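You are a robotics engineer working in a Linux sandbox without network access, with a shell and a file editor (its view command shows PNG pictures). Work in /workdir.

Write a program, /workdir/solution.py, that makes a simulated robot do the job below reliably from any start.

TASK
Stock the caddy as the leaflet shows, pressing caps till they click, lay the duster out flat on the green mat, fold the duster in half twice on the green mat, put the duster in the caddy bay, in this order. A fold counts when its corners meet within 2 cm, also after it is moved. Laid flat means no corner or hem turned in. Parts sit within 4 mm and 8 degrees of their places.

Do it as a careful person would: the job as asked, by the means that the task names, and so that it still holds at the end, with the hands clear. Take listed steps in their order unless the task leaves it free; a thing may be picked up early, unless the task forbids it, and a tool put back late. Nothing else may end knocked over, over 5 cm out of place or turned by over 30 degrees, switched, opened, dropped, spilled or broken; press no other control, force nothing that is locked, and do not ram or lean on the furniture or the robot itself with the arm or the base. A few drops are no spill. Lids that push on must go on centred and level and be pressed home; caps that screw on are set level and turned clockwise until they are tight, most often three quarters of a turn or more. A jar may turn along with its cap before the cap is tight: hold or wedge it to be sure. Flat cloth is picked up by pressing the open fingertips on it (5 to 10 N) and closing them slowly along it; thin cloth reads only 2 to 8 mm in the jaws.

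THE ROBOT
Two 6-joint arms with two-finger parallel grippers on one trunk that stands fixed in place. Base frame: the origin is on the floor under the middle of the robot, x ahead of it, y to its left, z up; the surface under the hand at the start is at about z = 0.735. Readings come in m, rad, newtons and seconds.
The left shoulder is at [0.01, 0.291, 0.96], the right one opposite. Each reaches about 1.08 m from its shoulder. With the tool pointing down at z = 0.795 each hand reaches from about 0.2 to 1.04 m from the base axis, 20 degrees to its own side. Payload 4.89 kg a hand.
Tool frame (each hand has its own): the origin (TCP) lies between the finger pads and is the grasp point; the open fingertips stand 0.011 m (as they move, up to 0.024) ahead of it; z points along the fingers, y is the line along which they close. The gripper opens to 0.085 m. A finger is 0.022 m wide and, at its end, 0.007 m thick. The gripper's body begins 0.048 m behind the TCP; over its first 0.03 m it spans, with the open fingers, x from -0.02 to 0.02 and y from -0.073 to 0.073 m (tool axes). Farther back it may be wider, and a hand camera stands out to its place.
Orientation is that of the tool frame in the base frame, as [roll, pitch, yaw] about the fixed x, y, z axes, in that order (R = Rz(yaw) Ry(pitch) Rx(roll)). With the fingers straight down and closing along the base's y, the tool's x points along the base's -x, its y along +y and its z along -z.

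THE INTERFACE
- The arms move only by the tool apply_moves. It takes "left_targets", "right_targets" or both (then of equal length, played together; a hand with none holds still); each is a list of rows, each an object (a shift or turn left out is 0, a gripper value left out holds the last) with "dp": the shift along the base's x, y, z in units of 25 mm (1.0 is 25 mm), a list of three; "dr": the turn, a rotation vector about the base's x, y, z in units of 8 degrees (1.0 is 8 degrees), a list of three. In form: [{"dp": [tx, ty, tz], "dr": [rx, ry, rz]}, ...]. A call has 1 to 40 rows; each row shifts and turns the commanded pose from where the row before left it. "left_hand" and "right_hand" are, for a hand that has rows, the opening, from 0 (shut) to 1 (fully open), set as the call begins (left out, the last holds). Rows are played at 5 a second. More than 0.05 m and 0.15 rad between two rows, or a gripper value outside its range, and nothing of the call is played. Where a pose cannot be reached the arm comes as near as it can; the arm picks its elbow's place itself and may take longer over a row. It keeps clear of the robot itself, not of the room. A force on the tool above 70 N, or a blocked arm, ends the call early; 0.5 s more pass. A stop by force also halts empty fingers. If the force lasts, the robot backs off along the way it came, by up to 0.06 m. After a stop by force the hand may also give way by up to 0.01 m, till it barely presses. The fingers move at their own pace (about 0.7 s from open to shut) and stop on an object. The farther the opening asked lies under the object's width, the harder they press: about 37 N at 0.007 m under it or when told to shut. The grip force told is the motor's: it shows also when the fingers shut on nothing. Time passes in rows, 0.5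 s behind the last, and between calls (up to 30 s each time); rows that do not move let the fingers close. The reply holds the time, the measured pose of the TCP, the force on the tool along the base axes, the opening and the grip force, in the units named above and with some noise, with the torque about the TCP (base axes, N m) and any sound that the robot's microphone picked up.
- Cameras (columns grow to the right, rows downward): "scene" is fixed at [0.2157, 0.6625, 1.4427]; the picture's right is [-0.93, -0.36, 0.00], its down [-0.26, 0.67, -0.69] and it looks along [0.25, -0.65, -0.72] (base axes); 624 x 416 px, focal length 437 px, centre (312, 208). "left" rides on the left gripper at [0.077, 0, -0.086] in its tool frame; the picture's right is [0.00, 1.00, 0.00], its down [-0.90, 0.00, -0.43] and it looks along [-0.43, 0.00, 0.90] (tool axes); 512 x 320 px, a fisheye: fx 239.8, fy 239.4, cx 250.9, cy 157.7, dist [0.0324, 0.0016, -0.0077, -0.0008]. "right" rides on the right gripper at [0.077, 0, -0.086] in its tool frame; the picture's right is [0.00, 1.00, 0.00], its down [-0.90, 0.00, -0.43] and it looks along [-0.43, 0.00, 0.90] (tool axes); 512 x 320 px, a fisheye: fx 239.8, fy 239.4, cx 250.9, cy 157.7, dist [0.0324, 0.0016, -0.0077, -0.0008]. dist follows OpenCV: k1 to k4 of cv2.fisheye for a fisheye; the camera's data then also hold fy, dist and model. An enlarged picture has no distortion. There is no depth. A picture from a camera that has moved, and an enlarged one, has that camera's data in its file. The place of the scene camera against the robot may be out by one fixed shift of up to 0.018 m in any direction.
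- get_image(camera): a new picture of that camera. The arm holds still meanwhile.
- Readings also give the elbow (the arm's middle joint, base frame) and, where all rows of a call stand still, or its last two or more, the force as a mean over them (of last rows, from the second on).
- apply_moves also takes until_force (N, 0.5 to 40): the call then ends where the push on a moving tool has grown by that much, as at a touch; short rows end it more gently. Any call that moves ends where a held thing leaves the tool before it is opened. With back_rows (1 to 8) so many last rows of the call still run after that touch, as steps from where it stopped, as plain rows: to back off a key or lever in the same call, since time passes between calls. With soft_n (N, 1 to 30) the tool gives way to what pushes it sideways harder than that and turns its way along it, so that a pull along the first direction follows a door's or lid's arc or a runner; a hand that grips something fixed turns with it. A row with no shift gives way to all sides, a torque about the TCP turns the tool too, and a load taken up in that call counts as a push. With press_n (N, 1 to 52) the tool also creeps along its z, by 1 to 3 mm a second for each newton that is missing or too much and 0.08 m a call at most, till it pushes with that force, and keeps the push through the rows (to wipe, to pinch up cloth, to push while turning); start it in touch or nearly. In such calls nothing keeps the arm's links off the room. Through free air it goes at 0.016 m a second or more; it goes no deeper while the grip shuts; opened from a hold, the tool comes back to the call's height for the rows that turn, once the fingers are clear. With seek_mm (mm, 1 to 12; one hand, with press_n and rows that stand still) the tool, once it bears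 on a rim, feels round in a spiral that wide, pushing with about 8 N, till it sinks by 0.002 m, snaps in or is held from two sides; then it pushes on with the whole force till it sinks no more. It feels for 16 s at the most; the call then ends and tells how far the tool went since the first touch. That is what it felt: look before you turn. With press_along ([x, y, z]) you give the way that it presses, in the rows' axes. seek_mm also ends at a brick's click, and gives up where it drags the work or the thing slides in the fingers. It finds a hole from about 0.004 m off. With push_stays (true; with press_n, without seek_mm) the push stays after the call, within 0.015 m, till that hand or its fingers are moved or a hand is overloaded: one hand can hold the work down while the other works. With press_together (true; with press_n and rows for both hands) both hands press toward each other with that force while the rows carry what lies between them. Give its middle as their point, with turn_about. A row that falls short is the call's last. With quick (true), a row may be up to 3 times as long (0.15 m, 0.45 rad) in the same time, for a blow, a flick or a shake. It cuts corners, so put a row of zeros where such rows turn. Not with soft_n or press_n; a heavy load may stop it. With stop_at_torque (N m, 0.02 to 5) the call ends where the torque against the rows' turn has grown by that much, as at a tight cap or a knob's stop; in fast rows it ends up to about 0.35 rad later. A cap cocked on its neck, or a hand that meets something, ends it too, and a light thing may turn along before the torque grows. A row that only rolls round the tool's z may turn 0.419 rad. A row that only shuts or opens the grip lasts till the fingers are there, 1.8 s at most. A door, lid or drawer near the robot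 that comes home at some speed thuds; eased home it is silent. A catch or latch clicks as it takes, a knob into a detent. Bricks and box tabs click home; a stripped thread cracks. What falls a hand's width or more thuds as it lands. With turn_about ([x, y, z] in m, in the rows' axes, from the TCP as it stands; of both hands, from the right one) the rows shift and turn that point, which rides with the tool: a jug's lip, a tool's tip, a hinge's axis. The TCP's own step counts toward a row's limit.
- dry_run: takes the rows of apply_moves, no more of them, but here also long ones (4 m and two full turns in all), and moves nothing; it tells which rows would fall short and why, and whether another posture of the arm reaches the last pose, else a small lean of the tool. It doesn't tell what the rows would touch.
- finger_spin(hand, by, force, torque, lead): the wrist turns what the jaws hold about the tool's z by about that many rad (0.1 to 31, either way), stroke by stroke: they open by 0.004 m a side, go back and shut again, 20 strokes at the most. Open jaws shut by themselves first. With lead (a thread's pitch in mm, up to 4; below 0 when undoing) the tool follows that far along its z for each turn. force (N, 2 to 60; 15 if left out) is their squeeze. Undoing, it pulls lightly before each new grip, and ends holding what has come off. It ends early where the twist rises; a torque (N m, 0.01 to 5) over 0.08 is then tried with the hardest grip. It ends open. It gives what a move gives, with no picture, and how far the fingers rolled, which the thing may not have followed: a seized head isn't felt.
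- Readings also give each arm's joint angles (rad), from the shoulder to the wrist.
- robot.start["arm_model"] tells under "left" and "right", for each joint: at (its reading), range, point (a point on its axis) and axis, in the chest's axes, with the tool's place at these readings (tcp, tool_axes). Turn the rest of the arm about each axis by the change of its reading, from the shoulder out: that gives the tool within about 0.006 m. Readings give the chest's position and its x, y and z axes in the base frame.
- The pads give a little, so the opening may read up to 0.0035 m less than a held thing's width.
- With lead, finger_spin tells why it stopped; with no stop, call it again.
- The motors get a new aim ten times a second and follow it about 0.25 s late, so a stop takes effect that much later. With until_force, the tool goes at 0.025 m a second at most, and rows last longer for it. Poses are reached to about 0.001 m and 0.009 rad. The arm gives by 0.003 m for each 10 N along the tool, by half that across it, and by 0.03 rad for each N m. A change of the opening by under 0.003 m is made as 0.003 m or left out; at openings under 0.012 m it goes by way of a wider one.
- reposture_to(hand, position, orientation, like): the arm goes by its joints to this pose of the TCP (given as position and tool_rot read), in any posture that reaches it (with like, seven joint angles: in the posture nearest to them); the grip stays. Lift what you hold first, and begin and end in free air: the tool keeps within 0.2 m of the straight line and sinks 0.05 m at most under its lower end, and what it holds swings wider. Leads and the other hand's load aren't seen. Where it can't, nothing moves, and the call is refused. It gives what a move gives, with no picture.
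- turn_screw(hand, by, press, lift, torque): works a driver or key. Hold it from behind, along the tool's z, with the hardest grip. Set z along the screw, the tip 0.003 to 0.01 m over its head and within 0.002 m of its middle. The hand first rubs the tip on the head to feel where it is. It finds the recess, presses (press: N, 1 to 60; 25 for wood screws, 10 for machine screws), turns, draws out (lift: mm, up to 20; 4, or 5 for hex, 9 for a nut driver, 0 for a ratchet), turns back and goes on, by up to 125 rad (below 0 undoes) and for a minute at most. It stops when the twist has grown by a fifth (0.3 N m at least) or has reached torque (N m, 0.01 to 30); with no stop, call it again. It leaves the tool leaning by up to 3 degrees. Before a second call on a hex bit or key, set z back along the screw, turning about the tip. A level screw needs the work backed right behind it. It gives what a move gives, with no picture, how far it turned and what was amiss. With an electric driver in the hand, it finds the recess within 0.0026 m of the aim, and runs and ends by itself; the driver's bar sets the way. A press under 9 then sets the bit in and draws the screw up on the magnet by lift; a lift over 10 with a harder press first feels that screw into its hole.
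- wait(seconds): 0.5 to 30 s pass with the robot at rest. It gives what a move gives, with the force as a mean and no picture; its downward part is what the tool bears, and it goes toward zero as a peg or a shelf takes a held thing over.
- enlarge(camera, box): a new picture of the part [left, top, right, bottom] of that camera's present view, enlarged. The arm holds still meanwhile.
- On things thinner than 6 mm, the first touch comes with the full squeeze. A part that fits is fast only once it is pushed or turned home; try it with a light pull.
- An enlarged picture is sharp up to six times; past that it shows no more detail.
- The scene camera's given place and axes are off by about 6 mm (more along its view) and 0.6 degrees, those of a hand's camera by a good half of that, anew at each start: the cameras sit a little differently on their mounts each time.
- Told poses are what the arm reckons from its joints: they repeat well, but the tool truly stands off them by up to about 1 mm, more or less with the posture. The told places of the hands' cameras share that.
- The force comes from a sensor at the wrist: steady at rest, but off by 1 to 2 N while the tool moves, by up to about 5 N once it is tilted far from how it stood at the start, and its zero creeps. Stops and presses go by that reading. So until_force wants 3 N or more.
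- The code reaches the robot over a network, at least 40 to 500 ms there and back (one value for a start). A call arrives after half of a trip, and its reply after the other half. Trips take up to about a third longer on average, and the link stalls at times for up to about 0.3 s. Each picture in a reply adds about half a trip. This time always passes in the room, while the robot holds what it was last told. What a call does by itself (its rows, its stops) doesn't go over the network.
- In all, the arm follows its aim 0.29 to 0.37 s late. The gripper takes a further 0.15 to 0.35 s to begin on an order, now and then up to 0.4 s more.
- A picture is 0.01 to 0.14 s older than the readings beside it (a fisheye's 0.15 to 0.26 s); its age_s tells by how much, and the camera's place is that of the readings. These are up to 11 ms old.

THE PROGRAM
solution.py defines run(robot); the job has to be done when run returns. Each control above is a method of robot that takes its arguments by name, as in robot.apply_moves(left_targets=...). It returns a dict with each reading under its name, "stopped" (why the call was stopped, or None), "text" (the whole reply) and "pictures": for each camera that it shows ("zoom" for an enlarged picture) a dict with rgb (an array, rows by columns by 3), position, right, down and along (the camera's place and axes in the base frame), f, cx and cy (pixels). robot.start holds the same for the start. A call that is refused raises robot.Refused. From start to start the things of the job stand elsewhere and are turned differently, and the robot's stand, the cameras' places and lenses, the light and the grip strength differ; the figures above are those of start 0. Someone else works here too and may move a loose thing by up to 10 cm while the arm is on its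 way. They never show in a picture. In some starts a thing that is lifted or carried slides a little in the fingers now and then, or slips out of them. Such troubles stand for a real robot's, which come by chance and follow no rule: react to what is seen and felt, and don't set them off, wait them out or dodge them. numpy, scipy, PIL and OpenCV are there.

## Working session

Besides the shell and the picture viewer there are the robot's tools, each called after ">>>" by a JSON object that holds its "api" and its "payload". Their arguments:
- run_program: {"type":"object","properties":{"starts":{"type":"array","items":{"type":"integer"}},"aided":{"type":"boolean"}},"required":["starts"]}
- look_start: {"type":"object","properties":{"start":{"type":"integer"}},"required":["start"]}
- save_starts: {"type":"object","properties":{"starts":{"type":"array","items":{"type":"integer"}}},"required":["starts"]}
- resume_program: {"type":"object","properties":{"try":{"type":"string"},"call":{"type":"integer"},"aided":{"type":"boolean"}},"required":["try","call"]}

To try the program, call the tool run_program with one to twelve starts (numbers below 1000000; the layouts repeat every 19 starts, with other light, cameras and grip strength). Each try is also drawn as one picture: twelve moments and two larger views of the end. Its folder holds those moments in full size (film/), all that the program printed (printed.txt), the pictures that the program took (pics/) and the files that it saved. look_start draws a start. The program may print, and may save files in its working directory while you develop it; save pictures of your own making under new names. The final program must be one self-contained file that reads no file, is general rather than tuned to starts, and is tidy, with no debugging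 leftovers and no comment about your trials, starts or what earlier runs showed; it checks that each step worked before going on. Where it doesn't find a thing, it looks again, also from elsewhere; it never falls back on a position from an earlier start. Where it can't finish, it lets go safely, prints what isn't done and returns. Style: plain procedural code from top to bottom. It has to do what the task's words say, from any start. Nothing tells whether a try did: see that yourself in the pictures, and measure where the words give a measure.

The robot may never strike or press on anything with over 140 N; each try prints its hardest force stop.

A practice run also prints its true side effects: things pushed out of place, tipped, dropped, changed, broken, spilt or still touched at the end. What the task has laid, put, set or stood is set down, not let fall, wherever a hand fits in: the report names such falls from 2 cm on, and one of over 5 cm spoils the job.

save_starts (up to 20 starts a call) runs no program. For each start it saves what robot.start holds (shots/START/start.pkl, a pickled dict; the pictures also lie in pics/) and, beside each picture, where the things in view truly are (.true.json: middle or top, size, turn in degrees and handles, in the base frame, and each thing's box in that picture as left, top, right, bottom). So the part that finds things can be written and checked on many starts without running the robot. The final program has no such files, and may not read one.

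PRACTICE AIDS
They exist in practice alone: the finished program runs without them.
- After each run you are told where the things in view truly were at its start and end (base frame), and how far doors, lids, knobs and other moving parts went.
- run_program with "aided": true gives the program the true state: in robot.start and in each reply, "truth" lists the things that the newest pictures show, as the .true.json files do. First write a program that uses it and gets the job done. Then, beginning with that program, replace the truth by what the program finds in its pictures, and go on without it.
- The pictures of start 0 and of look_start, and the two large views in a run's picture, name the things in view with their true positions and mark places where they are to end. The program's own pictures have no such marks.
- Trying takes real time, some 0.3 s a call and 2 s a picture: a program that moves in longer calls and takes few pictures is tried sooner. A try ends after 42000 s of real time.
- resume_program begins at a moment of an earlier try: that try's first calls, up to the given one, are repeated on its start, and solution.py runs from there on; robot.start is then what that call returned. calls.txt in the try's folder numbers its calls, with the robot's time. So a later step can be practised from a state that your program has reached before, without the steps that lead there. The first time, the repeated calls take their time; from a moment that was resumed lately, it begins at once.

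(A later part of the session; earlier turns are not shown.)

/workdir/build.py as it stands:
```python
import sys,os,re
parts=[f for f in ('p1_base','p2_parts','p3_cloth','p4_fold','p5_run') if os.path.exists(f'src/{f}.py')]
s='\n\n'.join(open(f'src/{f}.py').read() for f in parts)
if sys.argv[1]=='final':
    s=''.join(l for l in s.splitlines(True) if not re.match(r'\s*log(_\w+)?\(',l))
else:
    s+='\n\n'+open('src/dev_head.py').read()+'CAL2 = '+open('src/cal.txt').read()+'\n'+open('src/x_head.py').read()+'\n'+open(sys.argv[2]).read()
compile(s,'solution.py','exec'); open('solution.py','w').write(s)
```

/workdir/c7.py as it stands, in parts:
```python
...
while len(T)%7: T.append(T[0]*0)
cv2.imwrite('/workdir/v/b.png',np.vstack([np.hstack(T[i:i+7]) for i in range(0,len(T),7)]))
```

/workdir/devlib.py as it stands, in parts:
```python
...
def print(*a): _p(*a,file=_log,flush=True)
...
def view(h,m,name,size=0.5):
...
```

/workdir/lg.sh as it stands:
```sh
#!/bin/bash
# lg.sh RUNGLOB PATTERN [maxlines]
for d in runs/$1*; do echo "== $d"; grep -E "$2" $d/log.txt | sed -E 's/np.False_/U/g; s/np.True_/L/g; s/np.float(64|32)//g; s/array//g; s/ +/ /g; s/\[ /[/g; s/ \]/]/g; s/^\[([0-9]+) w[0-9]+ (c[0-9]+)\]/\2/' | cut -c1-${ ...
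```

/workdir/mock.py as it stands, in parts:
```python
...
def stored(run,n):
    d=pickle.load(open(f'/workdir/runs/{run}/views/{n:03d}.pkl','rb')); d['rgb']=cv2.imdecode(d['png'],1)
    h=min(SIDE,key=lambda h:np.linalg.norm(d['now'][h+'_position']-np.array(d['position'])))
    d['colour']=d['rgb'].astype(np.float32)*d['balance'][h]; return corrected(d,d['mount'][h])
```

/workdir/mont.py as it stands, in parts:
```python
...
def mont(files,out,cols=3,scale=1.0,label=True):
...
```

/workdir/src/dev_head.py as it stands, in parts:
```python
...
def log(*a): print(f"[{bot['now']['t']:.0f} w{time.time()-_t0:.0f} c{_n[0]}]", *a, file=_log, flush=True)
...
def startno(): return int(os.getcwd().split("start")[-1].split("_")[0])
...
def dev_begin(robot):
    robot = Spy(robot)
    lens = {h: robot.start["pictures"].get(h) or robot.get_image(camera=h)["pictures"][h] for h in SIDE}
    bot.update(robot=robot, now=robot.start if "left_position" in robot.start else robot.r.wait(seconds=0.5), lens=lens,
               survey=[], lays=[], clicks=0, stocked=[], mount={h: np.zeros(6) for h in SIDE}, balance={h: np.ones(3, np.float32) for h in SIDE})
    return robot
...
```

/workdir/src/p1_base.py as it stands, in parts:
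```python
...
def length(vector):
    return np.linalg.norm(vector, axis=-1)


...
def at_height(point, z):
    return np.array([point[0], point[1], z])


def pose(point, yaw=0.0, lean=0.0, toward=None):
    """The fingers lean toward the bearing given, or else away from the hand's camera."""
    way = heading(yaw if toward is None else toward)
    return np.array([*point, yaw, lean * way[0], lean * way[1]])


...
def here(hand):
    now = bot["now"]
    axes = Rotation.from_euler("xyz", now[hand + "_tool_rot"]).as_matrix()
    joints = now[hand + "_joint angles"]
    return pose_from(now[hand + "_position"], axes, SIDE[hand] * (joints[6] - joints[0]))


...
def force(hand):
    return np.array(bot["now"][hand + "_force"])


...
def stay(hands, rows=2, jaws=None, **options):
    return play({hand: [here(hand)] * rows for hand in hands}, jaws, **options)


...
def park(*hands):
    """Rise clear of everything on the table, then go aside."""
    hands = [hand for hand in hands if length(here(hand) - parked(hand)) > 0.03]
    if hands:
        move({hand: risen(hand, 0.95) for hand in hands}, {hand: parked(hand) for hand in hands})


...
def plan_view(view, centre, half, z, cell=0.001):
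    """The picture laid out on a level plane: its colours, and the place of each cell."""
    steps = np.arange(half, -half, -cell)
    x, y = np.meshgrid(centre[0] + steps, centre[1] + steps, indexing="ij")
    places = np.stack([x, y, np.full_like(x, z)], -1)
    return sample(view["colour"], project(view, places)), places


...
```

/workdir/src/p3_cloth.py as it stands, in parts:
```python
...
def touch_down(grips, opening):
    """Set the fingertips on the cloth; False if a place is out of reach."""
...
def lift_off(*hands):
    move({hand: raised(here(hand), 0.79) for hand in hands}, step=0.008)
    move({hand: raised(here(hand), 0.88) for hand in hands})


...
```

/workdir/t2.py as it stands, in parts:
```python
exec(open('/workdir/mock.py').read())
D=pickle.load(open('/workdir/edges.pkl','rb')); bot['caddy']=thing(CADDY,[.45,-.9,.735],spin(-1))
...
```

```bash
cd /workdir && grep -A7 -B2 "STOP.*limit" runs/091_start120/log.txt | cut -c1-200 | head -30; cat steps.sh; ./steps.sh 091
```

```text
[1025 w2878 c706] STAGE 0 0
[1025 w2878 c706] folded? 0 share 1.01 [-3. -1.  3.  6.] [2. 6. 1. 8.] -2 6
[1034 w2895 c711] STOP stopped in row 1 (left hand): the force on the tool passed its limit at 164 N (the readings are from after the stop); the commanded pose is now the measured one
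[1034 w2895 c711] TROUBLE ld_twice
    iron(rim)
    ~~~~^^^^^
  File "solution.py", line 1502, in iron
    stay(list(SIDE), 1, press_n=4)
    ~~~~^^^^^^^^^^^^^^^^^^^^^^^^^^
  File "solution.py", line 243, in stay
--
RuntimeError: an arm ran into something

[1034 w2900 c712] STOP stopped in row 1 (left hand): the force on the tool passed its limit at 166 N (the readings are from after the stop); the commanded pose is now the measured one
[1036 w2900 c712] TROUBLE ^^^^^^^^^^^^^^^^^^^^^^^^^^^^^^^^^^^^^^^^^^^
  File "solution.py", line 247, in set_jaws
    stay(list(jaws), 2, jaws)
    ~~~~^^^^^^^^^^^^^^^^^^^^^
  File "solution.py", line 243, in stay
    return play({hand: [here(hand)] * rows for hand in hands}, jaws, **options)
  File "solution.py", line 162, in play
--
RuntimeError: an arm ran into something

[1036 w2901 c713] STOP stopped in row 1 (left hand): the force on the tool passed its limit at 118 N (the readings are from after the stop); the commanded pose is now the measured one
[1036 w2901 c713] TROUBLE ^^^^^^^^^^^^^^^^^^^^^^^^^^^^^^^^^^^^^^^^^^^
  File "solution.py", line 247, in set_jaws
    stay(list(jaws), 2, jaws)
    ~~~~^^^^^^^^^^^^^^^^^^^^^
  File "solution.py", line 243, in stay
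#!/bin/bash
# steps.sh RUNPREFIX : one line per start with the duster steps
for d in runs/$1*; do echo -n "${d##*start}: "; python3 - $d <<'P'
import sys,re
out=[];share=''
for l in open(sys.argv[1]+'/log.txt'):
    m=re.match(r'\[(\d+) w(\d+) c(\d+)\] (.*)',l)
    if not m: continue
    t=re.sub(r'np\.float64\(([^)]*)\)',r'\1',m[4]); w=t.split(); last=m
    if t.startswith('folded?'): share=w[3].lstrip('0')
    elif w[0]=='STAGE': out.append(f"|c{m[3]} {share} S{w[1]}")
    elif w[0]=='pinched': out.append('p'+','.join(str(round(float(x)*1e4)) for x in re.findall(r'\[([0-9., ]+)\]',t)[0].split(',')))
    elif w[0]=='HELD': out.append(('L' if w[2]=='True' else 'T')+w[3].lstrip('0')+'@'+m[3])
    elif w[0]=='straddled': out.append('str'+str(round(float(w[1])*1e4)))
    elif w[0]=='span': out.append('sp'+w[1][2:])
    elif w[0]=='edge': out.append(w[2])
    elif w[0]=='corner': out.append(w[3][0]+str(round(float(w[2])*1e3)))
    elif w[0]=='scooped': out.append('s'+w[1][0].upper()+str(round(float(w[-1])*1e4)))
    elif w[0] in('STOP','TROUBLE','DONE','FAILED'): out.append(w[0]+m[3])
    elif w[0]=='SPREAD': out.append('SPREAD'+w[1])
print(' '.join(out),f"t{last[1]} w{int(last[2])//60}m")
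P
done
114: STOP211 STOP228 STOP297 |c517  S0 p101 T.36@547 p11 p25 sp208 L.53@587 |c596 .2 S0 flip p25,87 sp227 |c626 .52 S0 d8 d15 |c650 .97 S0 d6 d14 |c672 .97 S0 p25,25 str29 |c751 .25 S1 s036 DONE838 SPREAD15 t1504 w58m
116: |c365  S0 p32 T.4@395 p27 sp278 L.49@422 p25 sp241 L.81@449 |c457 .22 S0 flip p20,20 sp291 |c487 .81 S0 d16 d6 |c509 .99 S0 STOP514 TROUBLE514 |c523 .99 S0 STOP555 p25,27 str32 |c602 .26 S1 s032 DONE688 SPREAD17 t1048 w49m
117: STOP311 |c379  S0 p32 T.4@409 p28 sp248 L.43@436 p24 sp229 L.62@463 |c471 .22 S0 flip p24,28 sp252 |c501 .62 S0 d8 d20 |c525 .97 S0 d6 d19 |c548 .97 S0 p24,28 str32 |c627 .25 S0 p24 p36 sp234 |c668 .25 S0 p24 T.27@693 p40 sp287 L.41@720 p24 sp182 L.81@747 |c755 .44 S0 same p28,28 sp221 |c785 .87 S0 d8 d11 d9 w25 |c821 .94 S0 d5 d11 |c841 .98 S0 p28,24 str32 |c920 .25 S1 s028 |c959 .25 S0 p28 T.41@990 p44 sp249 L.4@1017 p28 sp148 L.46@1044 |c1052 .25 S0 flip p28,28 sp246 |c1082 .46 S0 p28 T.32@1113 p20 sp259 L.54@1140 |c1149 .56 S0 flip p16,32 p24 sp244 |c1192 .55 S0 flip p20,24 sp263 |c1222 .8 S0 d6 w19 |c1241 .99 S0 d18 |c1255 .99 S0 p24,24 str32 |c1334 .26 S1 s032 DONE1423 SPREAD15 t2321 w141m
118: |c400  S0 p47 T.27@430 p0 p21 sp164 L.52@470 |c483 .21 S0 flip p32,21 sp183 |c513 .52 S0 flip p21,15 STOP538 p0 |c547 .75 S0 same p32,29 sp275 |c577 .74 S0 p29 T.34@597 p25 sp313 L.41@624 |c633 .77 S0 flip p21,29 sp259 |c663 .4 S0 flip p21,15 p32 sp258 |c706 .93 S0 w25 |c716 .98 S0 d6 w17 |c739 1.0 S0 flip p25,29 sp262 |c769 1.0 S0 d10 d5 w17 |c796 1.01 S0 d10 w13 |c816 1.01 S0 flip p25,25 sp259 |c846 1.01 S0 d8 d19 |c870 1.0 S0 d17 |c884 1.0 S0 p25,25 str25 |c963 .25 S1 s055 DONE1052 SPREAD19 t1624 w80m
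119: STOP192 |c365  S0 p32 T.31@395 STOP404 p24 sp204 L.33@422 p24 sp223 L.71@449 |c457 .22 S0 flip p0,32 p20 sp248 STOP491 |c502 .71 S0 flip p28,24 sp183 |c532 .53 S0 flip p24,32 sp219 |c562 .81 S0 d21 w17 |c583 .97 S0 d14 d22 |c608 .97 S0 d6 d13 |c630 .98 S0 flip p28,20 sp269 |c660 .98 S0 d10 w27 |c680 .98 S0 d10 w21 |c700 .99 S0 flip STOP712 p0,28 p0 |c734 .99 S0 flip p28,20 sp266 |c764 .99 S0 d13 d7 w18 |c792 1.0 S0 d14 w14 |c813 1.0 S0 flip p20,20 sp269 |c843 1.0 S0 d13 d10 |c866 1.0 S0 p24,28 str32 |c945 .25 S1 s032 DONE1080 SPREAD13 t1947 w92m
120: STOP268 |c417  S0 p23 T.36@447 p23 sp262 L.37@474 p32 STOP497 p0 p88 sp205 L.66@527 |c535 .22 S0 flip p29,29 sp239 |c565 .66 S0 flip p23,20 sp246 |c595 .92 S0 d10 w25 |c614 .99 S0 w23 |c625 .99 S0 flip p20,29 sp261 |c655 .99 S0 d13 d5 w23 |c682 .99 S0 d8 d16 |c706 1.0 S0 STOP711 TROUBLE711 STOP712 TROUBLE712 STOP713 TROUBLE713 STOP714 TROUBLE714 FAILED714 DONE718 SPREAD415 t1047 w48m
123: |c362  S0 p37 T.3@392 p0 p15 p33 sp261 L.43@445 p19 sp25 L.89@472 |c480 .18 S0 flip p22,22 sp271 |c510 .9 S0 p22,30 str33 |c589 .25 S0 p41 p22 sp171 |c630 .25 S0 p37 T.3@660 p33 sp278 L.38@687 p15 p30 sp176 L.57@727 |c735 .31 S0 flip p22,19 sp256 |c765 .56 S0 d6 w20 |c784 .96 S0 flip p19,22 sp259 |c814 .98 S0 d9 d13 |c837 1.0 S0 d14 |c850 1.0 S0 flip p30,19 sp262 |c880 1.0 S0 d9 w16 |c900 1.0 S0 p22,22 str30 |c979 .25 S1 s037 DONE1068 SPREAD22 t1998 w114m
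124: STOP408 STOP451 |c496  S0 p31 T.4@526 p0 p29 sp234 L.4@566 p24 sp217 L.7@593 |c601 .22 S0 flip p24,17 p24 sp266 |c644 .7 S0 d6 d21 |c667 .97 S0 d21 |c681 .97 S0 d14 |c695 .97 S0 p24,24 str29 |c774 .25 S1 s036 |c813 .26 S0 p41 T.46@844 p65 sp254 L.42@871 p31 sp147 L.42@898 p41 p24 sp193 L.6@938 |c947 .26 S0 flip p41,19 sp227 |c977 .61 S0 same p31,29 sp251 |c1007 .83 S0 flip p24,19 sp256 |c1037 .84 S0 d16 d11 |c1061 .99 S0 d5 d16 d10 |c1092 .99 S0 flip p19,31 sp249 |c1122 .99 S0 d6 d8 w21 |c1149 .99 S0 d13 |c1162 1.0 S0 flip p24,19 sp263 |c1192 1.0 S0 d16 w17 |c1213 .99 S0 d16 d14 |c1238 .99 S0 d15 d6 |c1261 1.0 S0 flip p19,24 sp258 |c1291 1.0 S0 d7 d9 d22 |c1323 .99 S0 d22 |c1338 .99 S0 d5 d13 |c1360 1.0 S0 t2735 w135m
127: |c424  S0 p32 T.31@455 STOP464 p0 p0 p24 sp237 L.38@508 p32 p24 sp235 L.74@548 |c556 .23 S0 flip p29,29 sp237 |c586 .74 S0 d15 d5 w12 |c616 .98 S0 d11 d11 w18 |c644 1.0 S0 d11 d6 d8 |c674 1.0 S0 flip p24,19 sp254 |c704 1.0 S0 d6 w20 |c723 .99 S0 w15 |c734 1.0 S0 flip p0,29 p32 sp255 |c777 1.0 S0 d9 d10 w16 |c805 .99 S0 |c839 1.01 S0 d6 w11 |c858 1.0 S0 d9 |c871 1.01 S0 |c905 1.01 S0 w12 |c915 1.0 S0 d11 |c928 1.01 S0 p24,24 str32 |c1007 .25 S1 s035 DONE1094 SPREAD22 t1944 w82m
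130: STOP349 |c468  S0 p36 T.25@498 p23 sp151 L.29@525 p29 sp215 L.33@552 p29 sp185 L.51@579 |c588 .22 S0 flip p23,29 sp234 |c618 .5 S0 flip p20,20 sp256 |c648 .91 S0 p23,23 str23 |c727 .25 S1 s029 DONE814 SPREAD12 t1149 w57m
131: |c370  S0 p44 T.27@400 p40 sp151 L.52@427 |c436 .23 S0 flip p24,24 sp258 |c466 .53 S0 w22 |c477 .97 S0 d14 |c491 .98 S0 p24,24 str24 |c570 .25 S1 s032 DONE666 SPREAD15 t1000 w48m
132: |c366  S0 p93 T.29@386 p24 sp258 L.59@413 |c422 .18 S0 flip p24,33 sp236 |c452 .59 S0 d9 d6 d19 |c483 .97 S0 d8 d18 |c507 .97 S0 d8 d12 |c530 .98 S0 flip p24,27 sp265 |c560 .98 S0 w13 |c570 .99 S0 d9 |c583 .99 S0 STOP615 p24,24 str33 |c662 .26 S0 p39 p36 sp174 |c703 .26 S0 p33 T.37@734 p33 sp226 L.38@761 p33 p21 sp288 L.41@802 p33 p21 sp189 L.6@842 |c851 .19 S0 same p99,36 sp259 |c881 .61 S0 flip p27,24 sp268 |c911 .84 S0 d15 d11 w16 |c940 1.0 S0 d15 d8 |c964 1.0 S0 flip STOP971 p24,27 sp25 |c994 1.0 S0 d13 d12 d17 |c1026 1.0 S0 d11 d6 d16 |c1057 1.0 S0 d11 d10 |c1080 1.01 S0 flip p27,24 sp27 |c1110 1.01 S0 d7 w16 |c1129 1.01 S0 d10 |c1143 1.01 S0 p24,24 str27 |c1222 .25 S1 s033 DONE1309 SPREAD7 t2441 w120m
```

```bash
cd /workdir && cat > s5.py <<'E'
# far corner of each strip view, with truth
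import glob,re,sys,pickle
exec(open('/workdir/mock.py').read())
sys.path.insert(0,'/workdir'); from mont import mont
S=[]
for d in sorted(sum([glob.glob(f'/workdir/runs/{a}*') for a in ('081','089','091')],[])):
    for l in open(d+'/log.txt'):
        if ' T view' in l: view=np.array(eval(l[l.index('[['):]))
        if 'folded? 0' in l: flat=view
        if '] strip' in l:
            far=np.argsort(-view[:,0]); f=sorted(far[:2],key=lambda i:-flat[i,1]); n=sorted(far[2:],key=lambda i:flat[i,1]); order=[f[1],f[0],n[1],n[0]]
            S.append((d.split('/')[-1],int(re.search(r' c(\d+)\]',l)[1]),view[order]/1000,flat[order]/1000))
pickle.dump(S,open('/workdir/strips.pkl','wb'))
S.sort(key=lambda s:-length((s[2][1]-s[2][0])[:2])); ims=[]
for r,n,k,fl in S[:15]+S[-3:]:
    v=stored(r,n); c=at_height(k[:2].mean(0)-[0.015,0.015,0],0.741); im,_=plan_view(v,c,0.05,0.741,0.0005); im=np.clip(im,0,255).astype(np.uint8)[...,::-1].copy()
    cv2.putText(im,'%s %s z%d f%d,%d'%(r.split('start')[1],((k[1]-k[0])[:2]*1000).round().astype(int),k[1,2]*1000-738,fl[0,2]*1000-738,fl[1,2]*1000-738),(2,12),0,0.42,(255,255,255),1); ims.append(im)
mont(ims,'/workdir/v/b.png',6); print(len(S))
E
python3 s5.py; sed -n 705,716p runs/091_start120/calls.txt | cut -c1-260; grep -h "T view" runs/091_start116/log.txt | sed -n 4,5p | cut -c1-130; for s in 95 96 97 102 103 106 107 109 110 111; do grep -B4 "STOP.*limit" runs/089_start$s/log.txt | grep -E "T view|STOP" | cut -c1-135; done
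```

```text
34
705 1025.2 s apply_moves
706 1025.3 s enlarge
707 1025.5 s dry_run
708 1029.9 s apply_moves
709 1031.9 s apply_moves
710 1033.8 s apply_moves
711 1034.4 s apply_moves
712 1035.8 s apply_moves
713 1036.4 s apply_moves
714 1037.0 s apply_moves
715 1038.7 s apply_moves
716 1040.5 s apply_moves
[746 w2184 c509]  T view 0.99 0.748 [[355, 322, 741], [394, 37, 738], [684, 63, 738], [647, 355, 738]]
[770 w2220 c523]  T view 0.99 0.748 [[355, 326, 739], [394, 37, 738], [683, 62, 738], [647, 355, 738]]
[1533 w7139 c936]  T view 0.97 0.756 [[637, 28, 745], [628, 314, 742], [340, 313, 746], [353, 30, 756]]
[1540 w7153 c940] STOP stopped in row 1 (left hand): the force on the tool passed its limit at 96 N (the readings are from after the st
[1557 w7179 c949]  T view 0.97 0.756 [[637, 28, 745], [628, 314, 742], [339, 312, 746], [353, 30, 756]]
[1563 w7194 c953] STOP stopped in row 1 (left hand): the force on the tool passed its limit at 113 N (the readings are from after the s
[1580 w7221 c962]  T view 0.97 0.756 [[637, 28, 745], [628, 314, 742], [339, 312, 746], [353, 30, 756]]
[1586 w7236 c966] STOP stopped in row 1 (left hand): the force on the tool passed its limit at 112 N (the readings are from after the s
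[1195 w4027 c710] STOP stopped in row 11 (left hand): the force on the tool passed its limit at 75 N (the readings are from after the s
[1069 w3088 c695] STOP stopped in row 10 (left hand): the force on the tool passed its limit at 72 N (the readings are from after the s
[1038 w3300 c683] STOP stopped in row 11 (left hand): the force on the tool passed its limit at 81 N (the readings are from after the s
[944 w2980 c609]  T view 1.0 0.751 [[712, 96, 745], [675, 381, 751], [387, 348, 738], [425, 56, 738]]
[950 w2999 c613] STOP stopped in row 1 (left hand): the force on the tool passed its limit at 88 N (the readings are from after the sto
```

View /workdir/v/b.png

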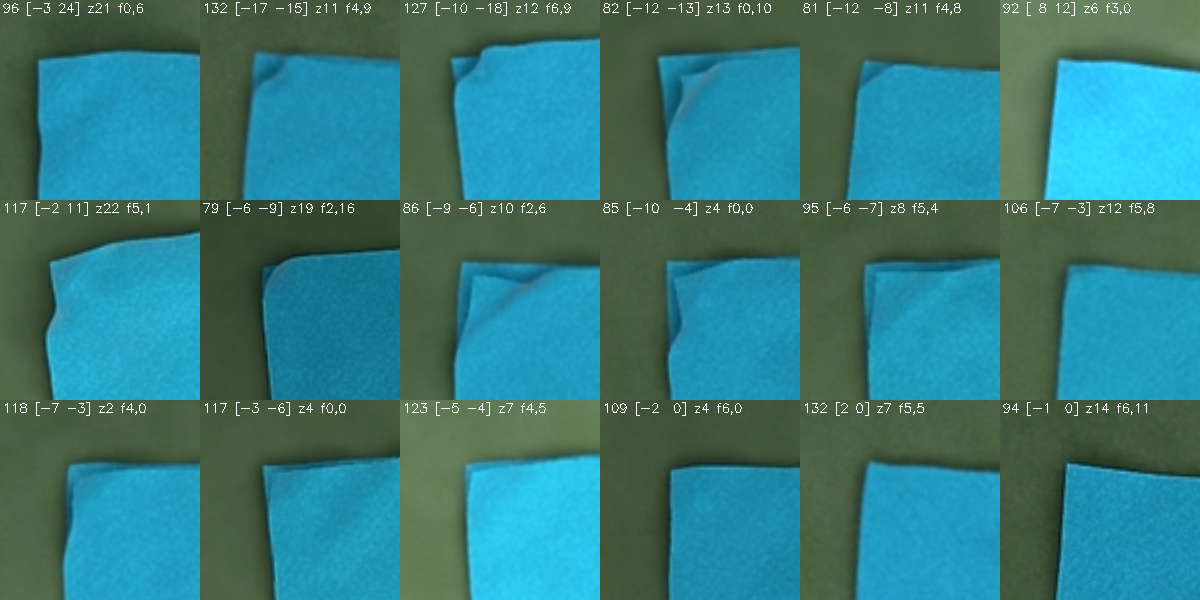

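```bash
cd /workdir && cat > src/m_chat.py <<'E'
def run(robot):
    robot = dev_begin(robot)
    try:
        park("left", "right")
        k = [6, 25, 44, 63].index(startno())
        x, y = ((0.354, 0.463), (0.33, 0.30), (0.5, 0.35), (0.64, 0.45))[k]
        for yaw in (0.785, -0.785, -2.36):
            for opening in (0.014, 0.025, 0.036, 0.046):
                out = []
                try:
                    if not touch_down({"left": pose([x, y, 0.785], yaw)}, opening): continue
                    out.append(round(length(here("left")[4:]), 1))
                    for n in range(5):
                        stay(["left"], 1 if n < 3 else 4, press_n=5); out.append(round(float(force("left")[2])))
                except RuntimeError:
                    out.append("STOP")
                for _ in range(6):
                    try:
                        lift_off("left"); break
                    except RuntimeError:
                        out.append("liftstop")
                log("CH", yaw, opening, *out)
    except Exception:
        log(traceback.format_exc()[-600:])
E
python3 build.py dev src/m_chat.py; grep -h " c583\]" runs/091_start132/log.txt | head -1 | cut -c1-40;  grep -h " c548\]" runs/091_start117/log.txt | head -1 | cut -c1-40; cat src/x_head.py | cut -c1-250; cat mkcal.py; cat src/m_fold.py
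```

```text
[1000 w2392 c583]  T view 0.98 0.751 [[4
[784 w2263 c548]  T view 0.99 0.748 [[36
CAL = {18: ([0.00311, 0.00152, -0.00999, 0.00363, 0.00712, -0.0039], [0.968, 1, 1.053], [0.653, 0.187], 87.2),
       0: ([-0.00022, 0.00058, -0.00804, -2e-05, -0.00046, 0.00359], [0.983, 1, 1.019], [0.457, 0.171], 3.8),
       6: ([-0.0035, -0.00146, 0.00242, 0.00205, -0.00036, 0.00177], [0.957, 1, 1.013], [0.49, 0.339], 6.3)}
def setup(robot):
    robot = dev_begin(robot); robot.get_image(camera="scene")
    mount, balance, spot, angle = CAL2.get(startno()) or CAL[startno()]
    if isinstance(mount, list): mount, balance = {"left": mount}, {"left": balance}
    for h in mount: bot["mount"][h] = np.array(mount[h]); bot["balance"][h] = np.array(balance[h], np.float32)
    spot = at_height(spot, MAT_TOP)
    bot["mat"] = {"middle": spot, "centre": np.clip([0.52, 0.15, MAT_TOP], spot - [0.035, 0.03, 0.0], spot + [0.03, 0.0, 0.0]), "yaw": wrap(np.radians(angle), np.pi / 2)}
    t = TRUTH.get("cleaning caddy") or {"centre": spot + [-0.04, -0.44, 0], "yaw": 115}; a = np.radians(t["yaw"] + 90)
    bot["caddy"] = thing(CADDY, at_height(t["centre"], TABLE) - 0.0245 * heading(a), spin(a))
    return robot
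def side_shot(name):
    c = np.array(TRUTH["duster"]["centre"]); p = bot["robot"].get_image(camera="scene")["pictures"]["scene"]
    u, v = project(dict(p, origin=p["position"], axes=np.array([p["right"], p["down"], p["along"]]).T), c)
    u, v = np.clip(u, 110, 514), np.clip(v, 90, 326)
    log_picture(name, bot["robot"].enlarge(camera="scene", box=[float(u - 110), float(v - 90), float(u + 110), float(v + 90)])["pictures"]["zoom"]["rgb"])
def peek(spot, toward, name="peek"):
    v = look_from("left", at_height(spot, 0.75), 0.26, toward, 0.9, field=0.8); log_picture(name, v["rgb"])
def runno(): return int(os.path.basename(os.getcwd())[:3])
def spread_log(tag=""):
    k = np.array(TRUTH["duster"]["own_corners"]); d = length(k[:, None] - k[None])
    log(" SPREAD", tag, round(d.max() * 1000), [round(d[i, (i + 1) % 4] * 1000) for i in range(4)], np.round((k - k.mean(0)) * 1000).astype(int).tolist())
def offs(tag):
    bot["robot"].get_image(camera="scene"); t = TRUTH["duster"]; k = np.array(t["own_corners"]); d = length(k[:, None] - k[None])
    a = bearing(k.mean(0) - t["centre"]) - np.pi / 4
    log(" OFF", tag, round(d.max() * 1000), np.round((k - [*k.mean(0)[:2], k[:, 2].min()]) @ spin(a) * 1000).astype(int).tolist(), t["top_z"])
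# mkcal.py RUNPREFIX... : calibration and mat of those runs' starts, for resumes
import sys,glob,pickle,re,os,numpy as np
C=eval(open('src/cal.txt').read()) if os.path.exists('src/cal.txt') else {}
for p in sys.argv[1:]:
  for d in glob.glob(f'runs/{p}*'):
    v=pickle.load(open(sorted(glob.glob(d+'/views/*.pkl'),key=os.path.getmtime)[-1],'rb'))
    l=[l for l in open(d+'/log.txt') if '] mat [' in l][-1]; n=[float(x) for x in re.findall(r'-?\d+\.?\d*',l.split('mat')[1])]
    C[int(d.split('start')[-1])]=({h:v['mount'][h].round(5).tolist() for h in v['mount']},{h:[round(float(x),3) for x in v['balance'][h]] for h in v['mount']},n[:2],n[-1])
open('src/cal.txt','w').write(repr(C)); print(sorted(C))
def run(robot):
    try:
        robot = setup(robot); PEEK[0] = False
        rim = view_duster(mat_point(0.0, 0.0), 0.55)
        fold_once(rim) and fold_again(); set_down()
        rim = view_duster(mat_point(0.04, -0.03, MAT_TOP + 0.008), 0.42); offs("packet"); folded(rim, 2)
        tips = loose_tips(rim); log("TIPS", length(tips[:, None] - tips).max()); unfold(rim, tips); set_down()
        rim = view_duster(mat_point(0.0, 0.0), 0.55); folded(rim, 0)
    except Exception:
        log("FAILED", traceback.format_exc()[-600:])
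```

>>> {"api": "run_program", "payload": {"starts": [6,25,63], "aided": true}}

```text
start 6: the program ran to its end; ended at 155 s after 116 calls; force stops 1, the hardest at 70 N; side effects: none; picture: runs/092_start6/film.png
truly, at the start (base frame, m): cleaning caddy middle [0.45, 0.02, 0.749], turned 1.0 degrees; cleaner bottle middle [0.683, -0.187, 0.779], turned 134.0 degrees; swab tube middle [0.416, -0.159, 0.77], turned -113.0 degrees; dusting brush middle [0.42, -0.247, 0.775], turned 179.0 degrees; air blower middle [0.491, -0.188, 0.787], turned -41.0 degrees; bottle cap middle [0.605, -0.207, 0.747], turned 1.0 degrees; tube cap middle [0.619, -0.076, 0.745], turned 112.0 degrees; brush cap middle [0.729, -0.095, 0.749], turned 32.0 degrees; duster middle [0.709, 0.032, 0.755], its own corners [[0.651, -0.014, 0.736], [0.624, 0.056, 0.756], [0.795, 0.064, 0.736], [0.777, -0.02, 0.743]], 23% lying open; green mat top [0.484, 0.338, 0.737], turned -84.0 degrees; caddy bay top [0.45, -0.005, 0.742], turned 1.0 degrees; short antenna middle [0.683, -0.324, 0.784], turned 96.0 degrees; radio housing middle [0.621, -0.401, 0.795], turned -84.0 degrees; leaflet middle [0.825, 0.335, 0.868], turned -84.0 degrees; antenna holder middle [0.683, -0.324, 0.747], turned -84.0 degrees; channel knob middle [0.516, -0.363, 0.745], turned 96.0 degrees
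truly, at the end (base frame, m): cleaning caddy middle [0.45, 0.02, 0.749], turned 1.0 degrees; cleaner bottle middle [0.683, -0.187, 0.779], turned 134.0 degrees; swab tube middle [0.416, -0.159, 0.77], turned -113.0 degrees; dusting brush middle [0.42, -0.247, 0.775], turned 179.0 degrees; air blower middle [0.491, -0.188, 0.787], turned -41.0 degrees; bottle cap middle [0.605, -0.207, 0.747], turned 1.0 degrees; tube cap middle [0.619, -0.076, 0.745], turned 112.0 degrees; brush cap middle [0.729, -0.095, 0.749], turned 32.0 degrees; duster middle [0.709, 0.032, 0.755], its own corners [[0.651, -0.014, 0.736], [0.624, 0.056, 0.756], [0.795, 0.064, 0.736], [0.777, -0.02, 0.743]], 23% lying open; green mat top [0.484, 0.338, 0.737], turned -84.0 degrees; caddy bay top [0.45, -0.005, 0.742], turned 1.0 degrees; red tape gun middle [0.419, 0.647, 0.764], turned 16.0 degrees; radio housing middle [0.621, -0.401, 0.795], turned -84.0 degrees; volume knob middle [0.495, -0.445, 0.743], turned 96.0 degrees; channel knob middle [0.516, -0.363, 0.745], turned 96.0 degrees; short antenna middle [0.683, -0.324, 0.784], turned 96.0 degrees
truly, parts that move: spares carton right bottom flap turns from 90 (shut) to 0 (open) degrees: -0 at the start, -0 to -0 on the way, -0 at the end

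start 25: the program ran to its end; ended at 153 s after 111 calls; force stops 2, the hardest at 84 N; side effects: none; picture: runs/092_start25/film.png
truly, at the start (base frame, m): cleaning caddy middle [0.45, 0.02, 0.749], turned 1.0 degrees; cleaner bottle middle [0.683, -0.187, 0.779], turned 134.0 degrees; swab tube middle [0.416, -0.159, 0.77], turned -113.0 degrees; dusting brush middle [0.42, -0.247, 0.775], turned 179.0 degrees; air blower middle [0.491, -0.188, 0.787], turned -41.0 degrees; bottle cap middle [0.605, -0.207, 0.747], turned 1.0 degrees; tube cap middle [0.619, -0.076, 0.745], turned 112.0 degrees; brush cap middle [0.729, -0.095, 0.749], turned 32.0 degrees; duster middle [0.709, 0.032, 0.755], its own corners [[0.651, -0.014, 0.736], [0.624, 0.056, 0.756], [0.795, 0.064, 0.736], [0.777, -0.02, 0.743]], 23% lying open; green mat top [0.484, 0.338, 0.737], turned -84.0 degrees; caddy bay top [0.45, -0.005, 0.742], turned 1.0 degrees; leaflet middle [0.825, 0.335, 0.868], turned -84.0 degrees; short antenna middle [0.683, -0.324, 0.784], turned 96.0 degrees; channel knob middle [0.516, -0.363, 0.745], turned 96.0 degrees; radio housing middle [0.621, -0.401, 0.795], turned -84.0 degrees; antenna holder middle [0.683, -0.324, 0.747], turned -84.0 degrees
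truly, at the end (base frame, m): cleaning caddy middle [0.45, 0.02, 0.749], turned 1.0 degrees; cleaner bottle middle [0.683, -0.187, 0.779], turned 134.0 degrees; swab tube middle [0.416, -0.159, 0.77], turned -113.0 degrees; dusting brush middle [0.42, -0.247, 0.775], turned 179.0 degrees; air blower middle [0.491, -0.188, 0.787], turned -41.0 degrees; bottle cap middle [0.605, -0.207, 0.747], turned 1.0 degrees; tube cap middle [0.619, -0.076, 0.745], turned 112.0 degrees; brush cap middle [0.729, -0.095, 0.749], turned 32.0 degrees; duster middle [0.709, 0.032, 0.755], its own corners [[0.651, -0.014, 0.736], [0.624, 0.056, 0.756], [0.795, 0.064, 0.736], [0.777, -0.02, 0.743]], 23% lying open; green mat top [0.484, 0.338, 0.737], turned -84.0 degrees; caddy bay top [0.45, -0.005, 0.742], turned 1.0 degrees; radio housing middle [0.621, -0.401, 0.795], turned -84.0 degrees; volume knob middle [0.495, -0.445, 0.743], turned 96.0 degrees; channel knob middle [0.516, -0.363, 0.745], turned 96.0 degrees; red tape gun middle [0.419, 0.647, 0.764], turned 16.0 degrees; short antenna middle [0.683, -0.324, 0.784], turned 96.0 degrees

start 63: the program ran to its end; ended at 151 s after 121 calls; force stops 0; side effects: none; picture: runs/092_start63/film.png
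truly, at the start (base frame, m): cleaning caddy middle [0.45, 0.02, 0.749], turned 1.0 degrees; cleaner bottle middle [0.683, -0.187, 0.779], turned 134.0 degrees; swab tube middle [0.416, -0.159, 0.77], turned -113.0 degrees; dusting brush middle [0.42, -0.247, 0.775], turned 179.0 degrees; air blower middle [0.491, -0.188, 0.787], turned -41.0 degrees; bottle cap middle [0.605, -0.207, 0.747], turned 1.0 degrees; tube cap middle [0.619, -0.076, 0.745], turned 112.0 degrees; brush cap middle [0.729, -0.095, 0.749], turned 32.0 degrees; duster middle [0.709, 0.032, 0.755], its own corners [[0.651, -0.014, 0.736], [0.624, 0.056, 0.756], [0.795, 0.064, 0.736], [0.777, -0.02, 0.743]], 23% lying open; green mat top [0.484, 0.338, 0.737], turned -84.0 degrees; caddy bay top [0.45, -0.005, 0.742], turned 1.0 degrees; leaflet middle [0.825, 0.335, 0.868], turned -84.0 degrees; short antenna middle [0.683, -0.324, 0.784], turned 96.0 degrees; radio housing middle [0.621, -0.401, 0.795], turned -84.0 degrees; channel knob middle [0.516, -0.363, 0.745], turned 96.0 degrees; antenna holder middle [0.683, -0.324, 0.747], turned -84.0 degrees
truly, at the end (base frame, m): cleaning caddy middle [0.45, 0.02, 0.749], turned 1.0 degrees; cleaner bottle middle [0.683, -0.187, 0.779], turned 134.0 degrees; swab tube middle [0.416, -0.159, 0.77], turned -113.0 degrees; dusting brush middle [0.42, -0.247, 0.775], turned 179.0 degrees; air blower middle [0.491, -0.188, 0.787], turned -41.0 degrees; bottle cap middle [0.605, -0.207, 0.747], turned 1.0 degrees; tube cap middle [0.619, -0.076, 0.745], turned 112.0 degrees; brush cap middle [0.729, -0.095, 0.749], turned 32.0 degrees; duster middle [0.709, 0.032, 0.755], its own corners [[0.651, -0.014, 0.736], [0.624, 0.056, 0.756], [0.795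, 0.064, 0.736], [0.777, -0.02, 0.743]], 23% lying open; green mat top [0.484, 0.338, 0.737], turned -84.0 degrees; caddy bay top [0.45, -0.005, 0.742], turned 1.0 degrees; leaflet middle [0.825, 0.335, 0.868], turned -84.0 degrees; red tape gun middle [0.419, 0.647, 0.764], turned 16.0 degrees; radio housing middle [0.621, -0.401, 0.795], turned -84.0 degrees; volume knob middle [0.495, -0.445, 0.743], turned 96.0 degrees; channel knob middle [0.516, -0.363, 0.745], turned 96.0 degrees
```

```bash
cd /workdir && W=100 ./lg.sh 092 "CH|STOP|Error" | sed 's/stopped in row//; s/the force on the tool passed its limit//' | cut -c1-70
```

```text
== runs/092_start25
c11 CH 0.785 0.014 0.0 4 4 7 7 4
c21 CH 0.785 0.025 0.0 4 7 4 4 4
c31 CH 0.785 0.036 0.0 4 4 7 4 4
c41 CH 0.785 0.046 0.0 3 3 6 3 4
c44 STOP  7 (left hand):  at 84 N (the readings 
c46 CH -0.785 0.014 STOP
c56 CH -0.785 0.025 0.0 3 7 4 6 3
c66 CH -0.785 0.036 0.0 4 7 7 4 7
c76 CH -0.785 0.046 0.0 4 7 4 4 4
c79 STOP  7 (left hand):  at 75 N (the readings 
c81 CH -2.36 0.014 STOP
c91 CH -2.36 0.025 0.0 4 7 4 4 4
c101 CH -2.36 0.036 0.0 3 6 6 3 4
c111 CH -2.36 0.046 0.0 4 4 4 4 4
== runs/092_start6
c11 CH 0.785 0.014 0.0 4 4 7 7 4
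c21 CH 0.785 0.025 0.0 4 4 7 7 7
c31 CH 0.785 0.036 0.0 4 4 7 8 5
c41 CH 0.785 0.046 0.0 4 4 7 7 4
c51 CH -0.785 0.014 0.0 4 7 4 4 4
c61 CH -0.785 0.025 0.0 4 7 4 4 4
c71 CH -0.785 0.036 0.0 4 4 7 4 4
c81 CH -0.785 0.046 0.0 4 4 4 7 5
c84 STOP  7 (left hand):  at 70 N (the readings 
c86 CH -2.36 0.014 STOP
c96 CH -2.36 0.025 0.0 3 7 4 4 7
c106 CH -2.36 0.036 0.0 4 4 7 7 4
c116 CH -2.36 0.046 0.0 1 4 4 7 4
== runs/092_start63
c11 CH 0.785 0.014 0.0 5 5 5 5 5
c21 CH 0.785 0.025 0.0 5 5 5 5 5
c31 CH 0.785 0.036 0.0 3 5 5 5 5
c41 CH 0.785 0.046 0.0 5 5 5 5 5
c51 CH -0.785 0.014 0.0 5 5 5 5 5
c61 CH -0.785 0.025 0.0 4 4 5 5 4
c71 CH -0.785 0.036 0.0 4 4 4 4 4
c81 CH -0.785 0.046 0.0 5 5 5 5 5
c91 CH -2.36 0.014 0.0 5 5 5 5 5
c101 CH -2.36 0.025 0.0 5 5 5 5 5
c111 CH -2.36 0.036 0.0 5 5 5 5 5
c121 CH -2.36 0.046 0.0 5 5 5 5 5
```

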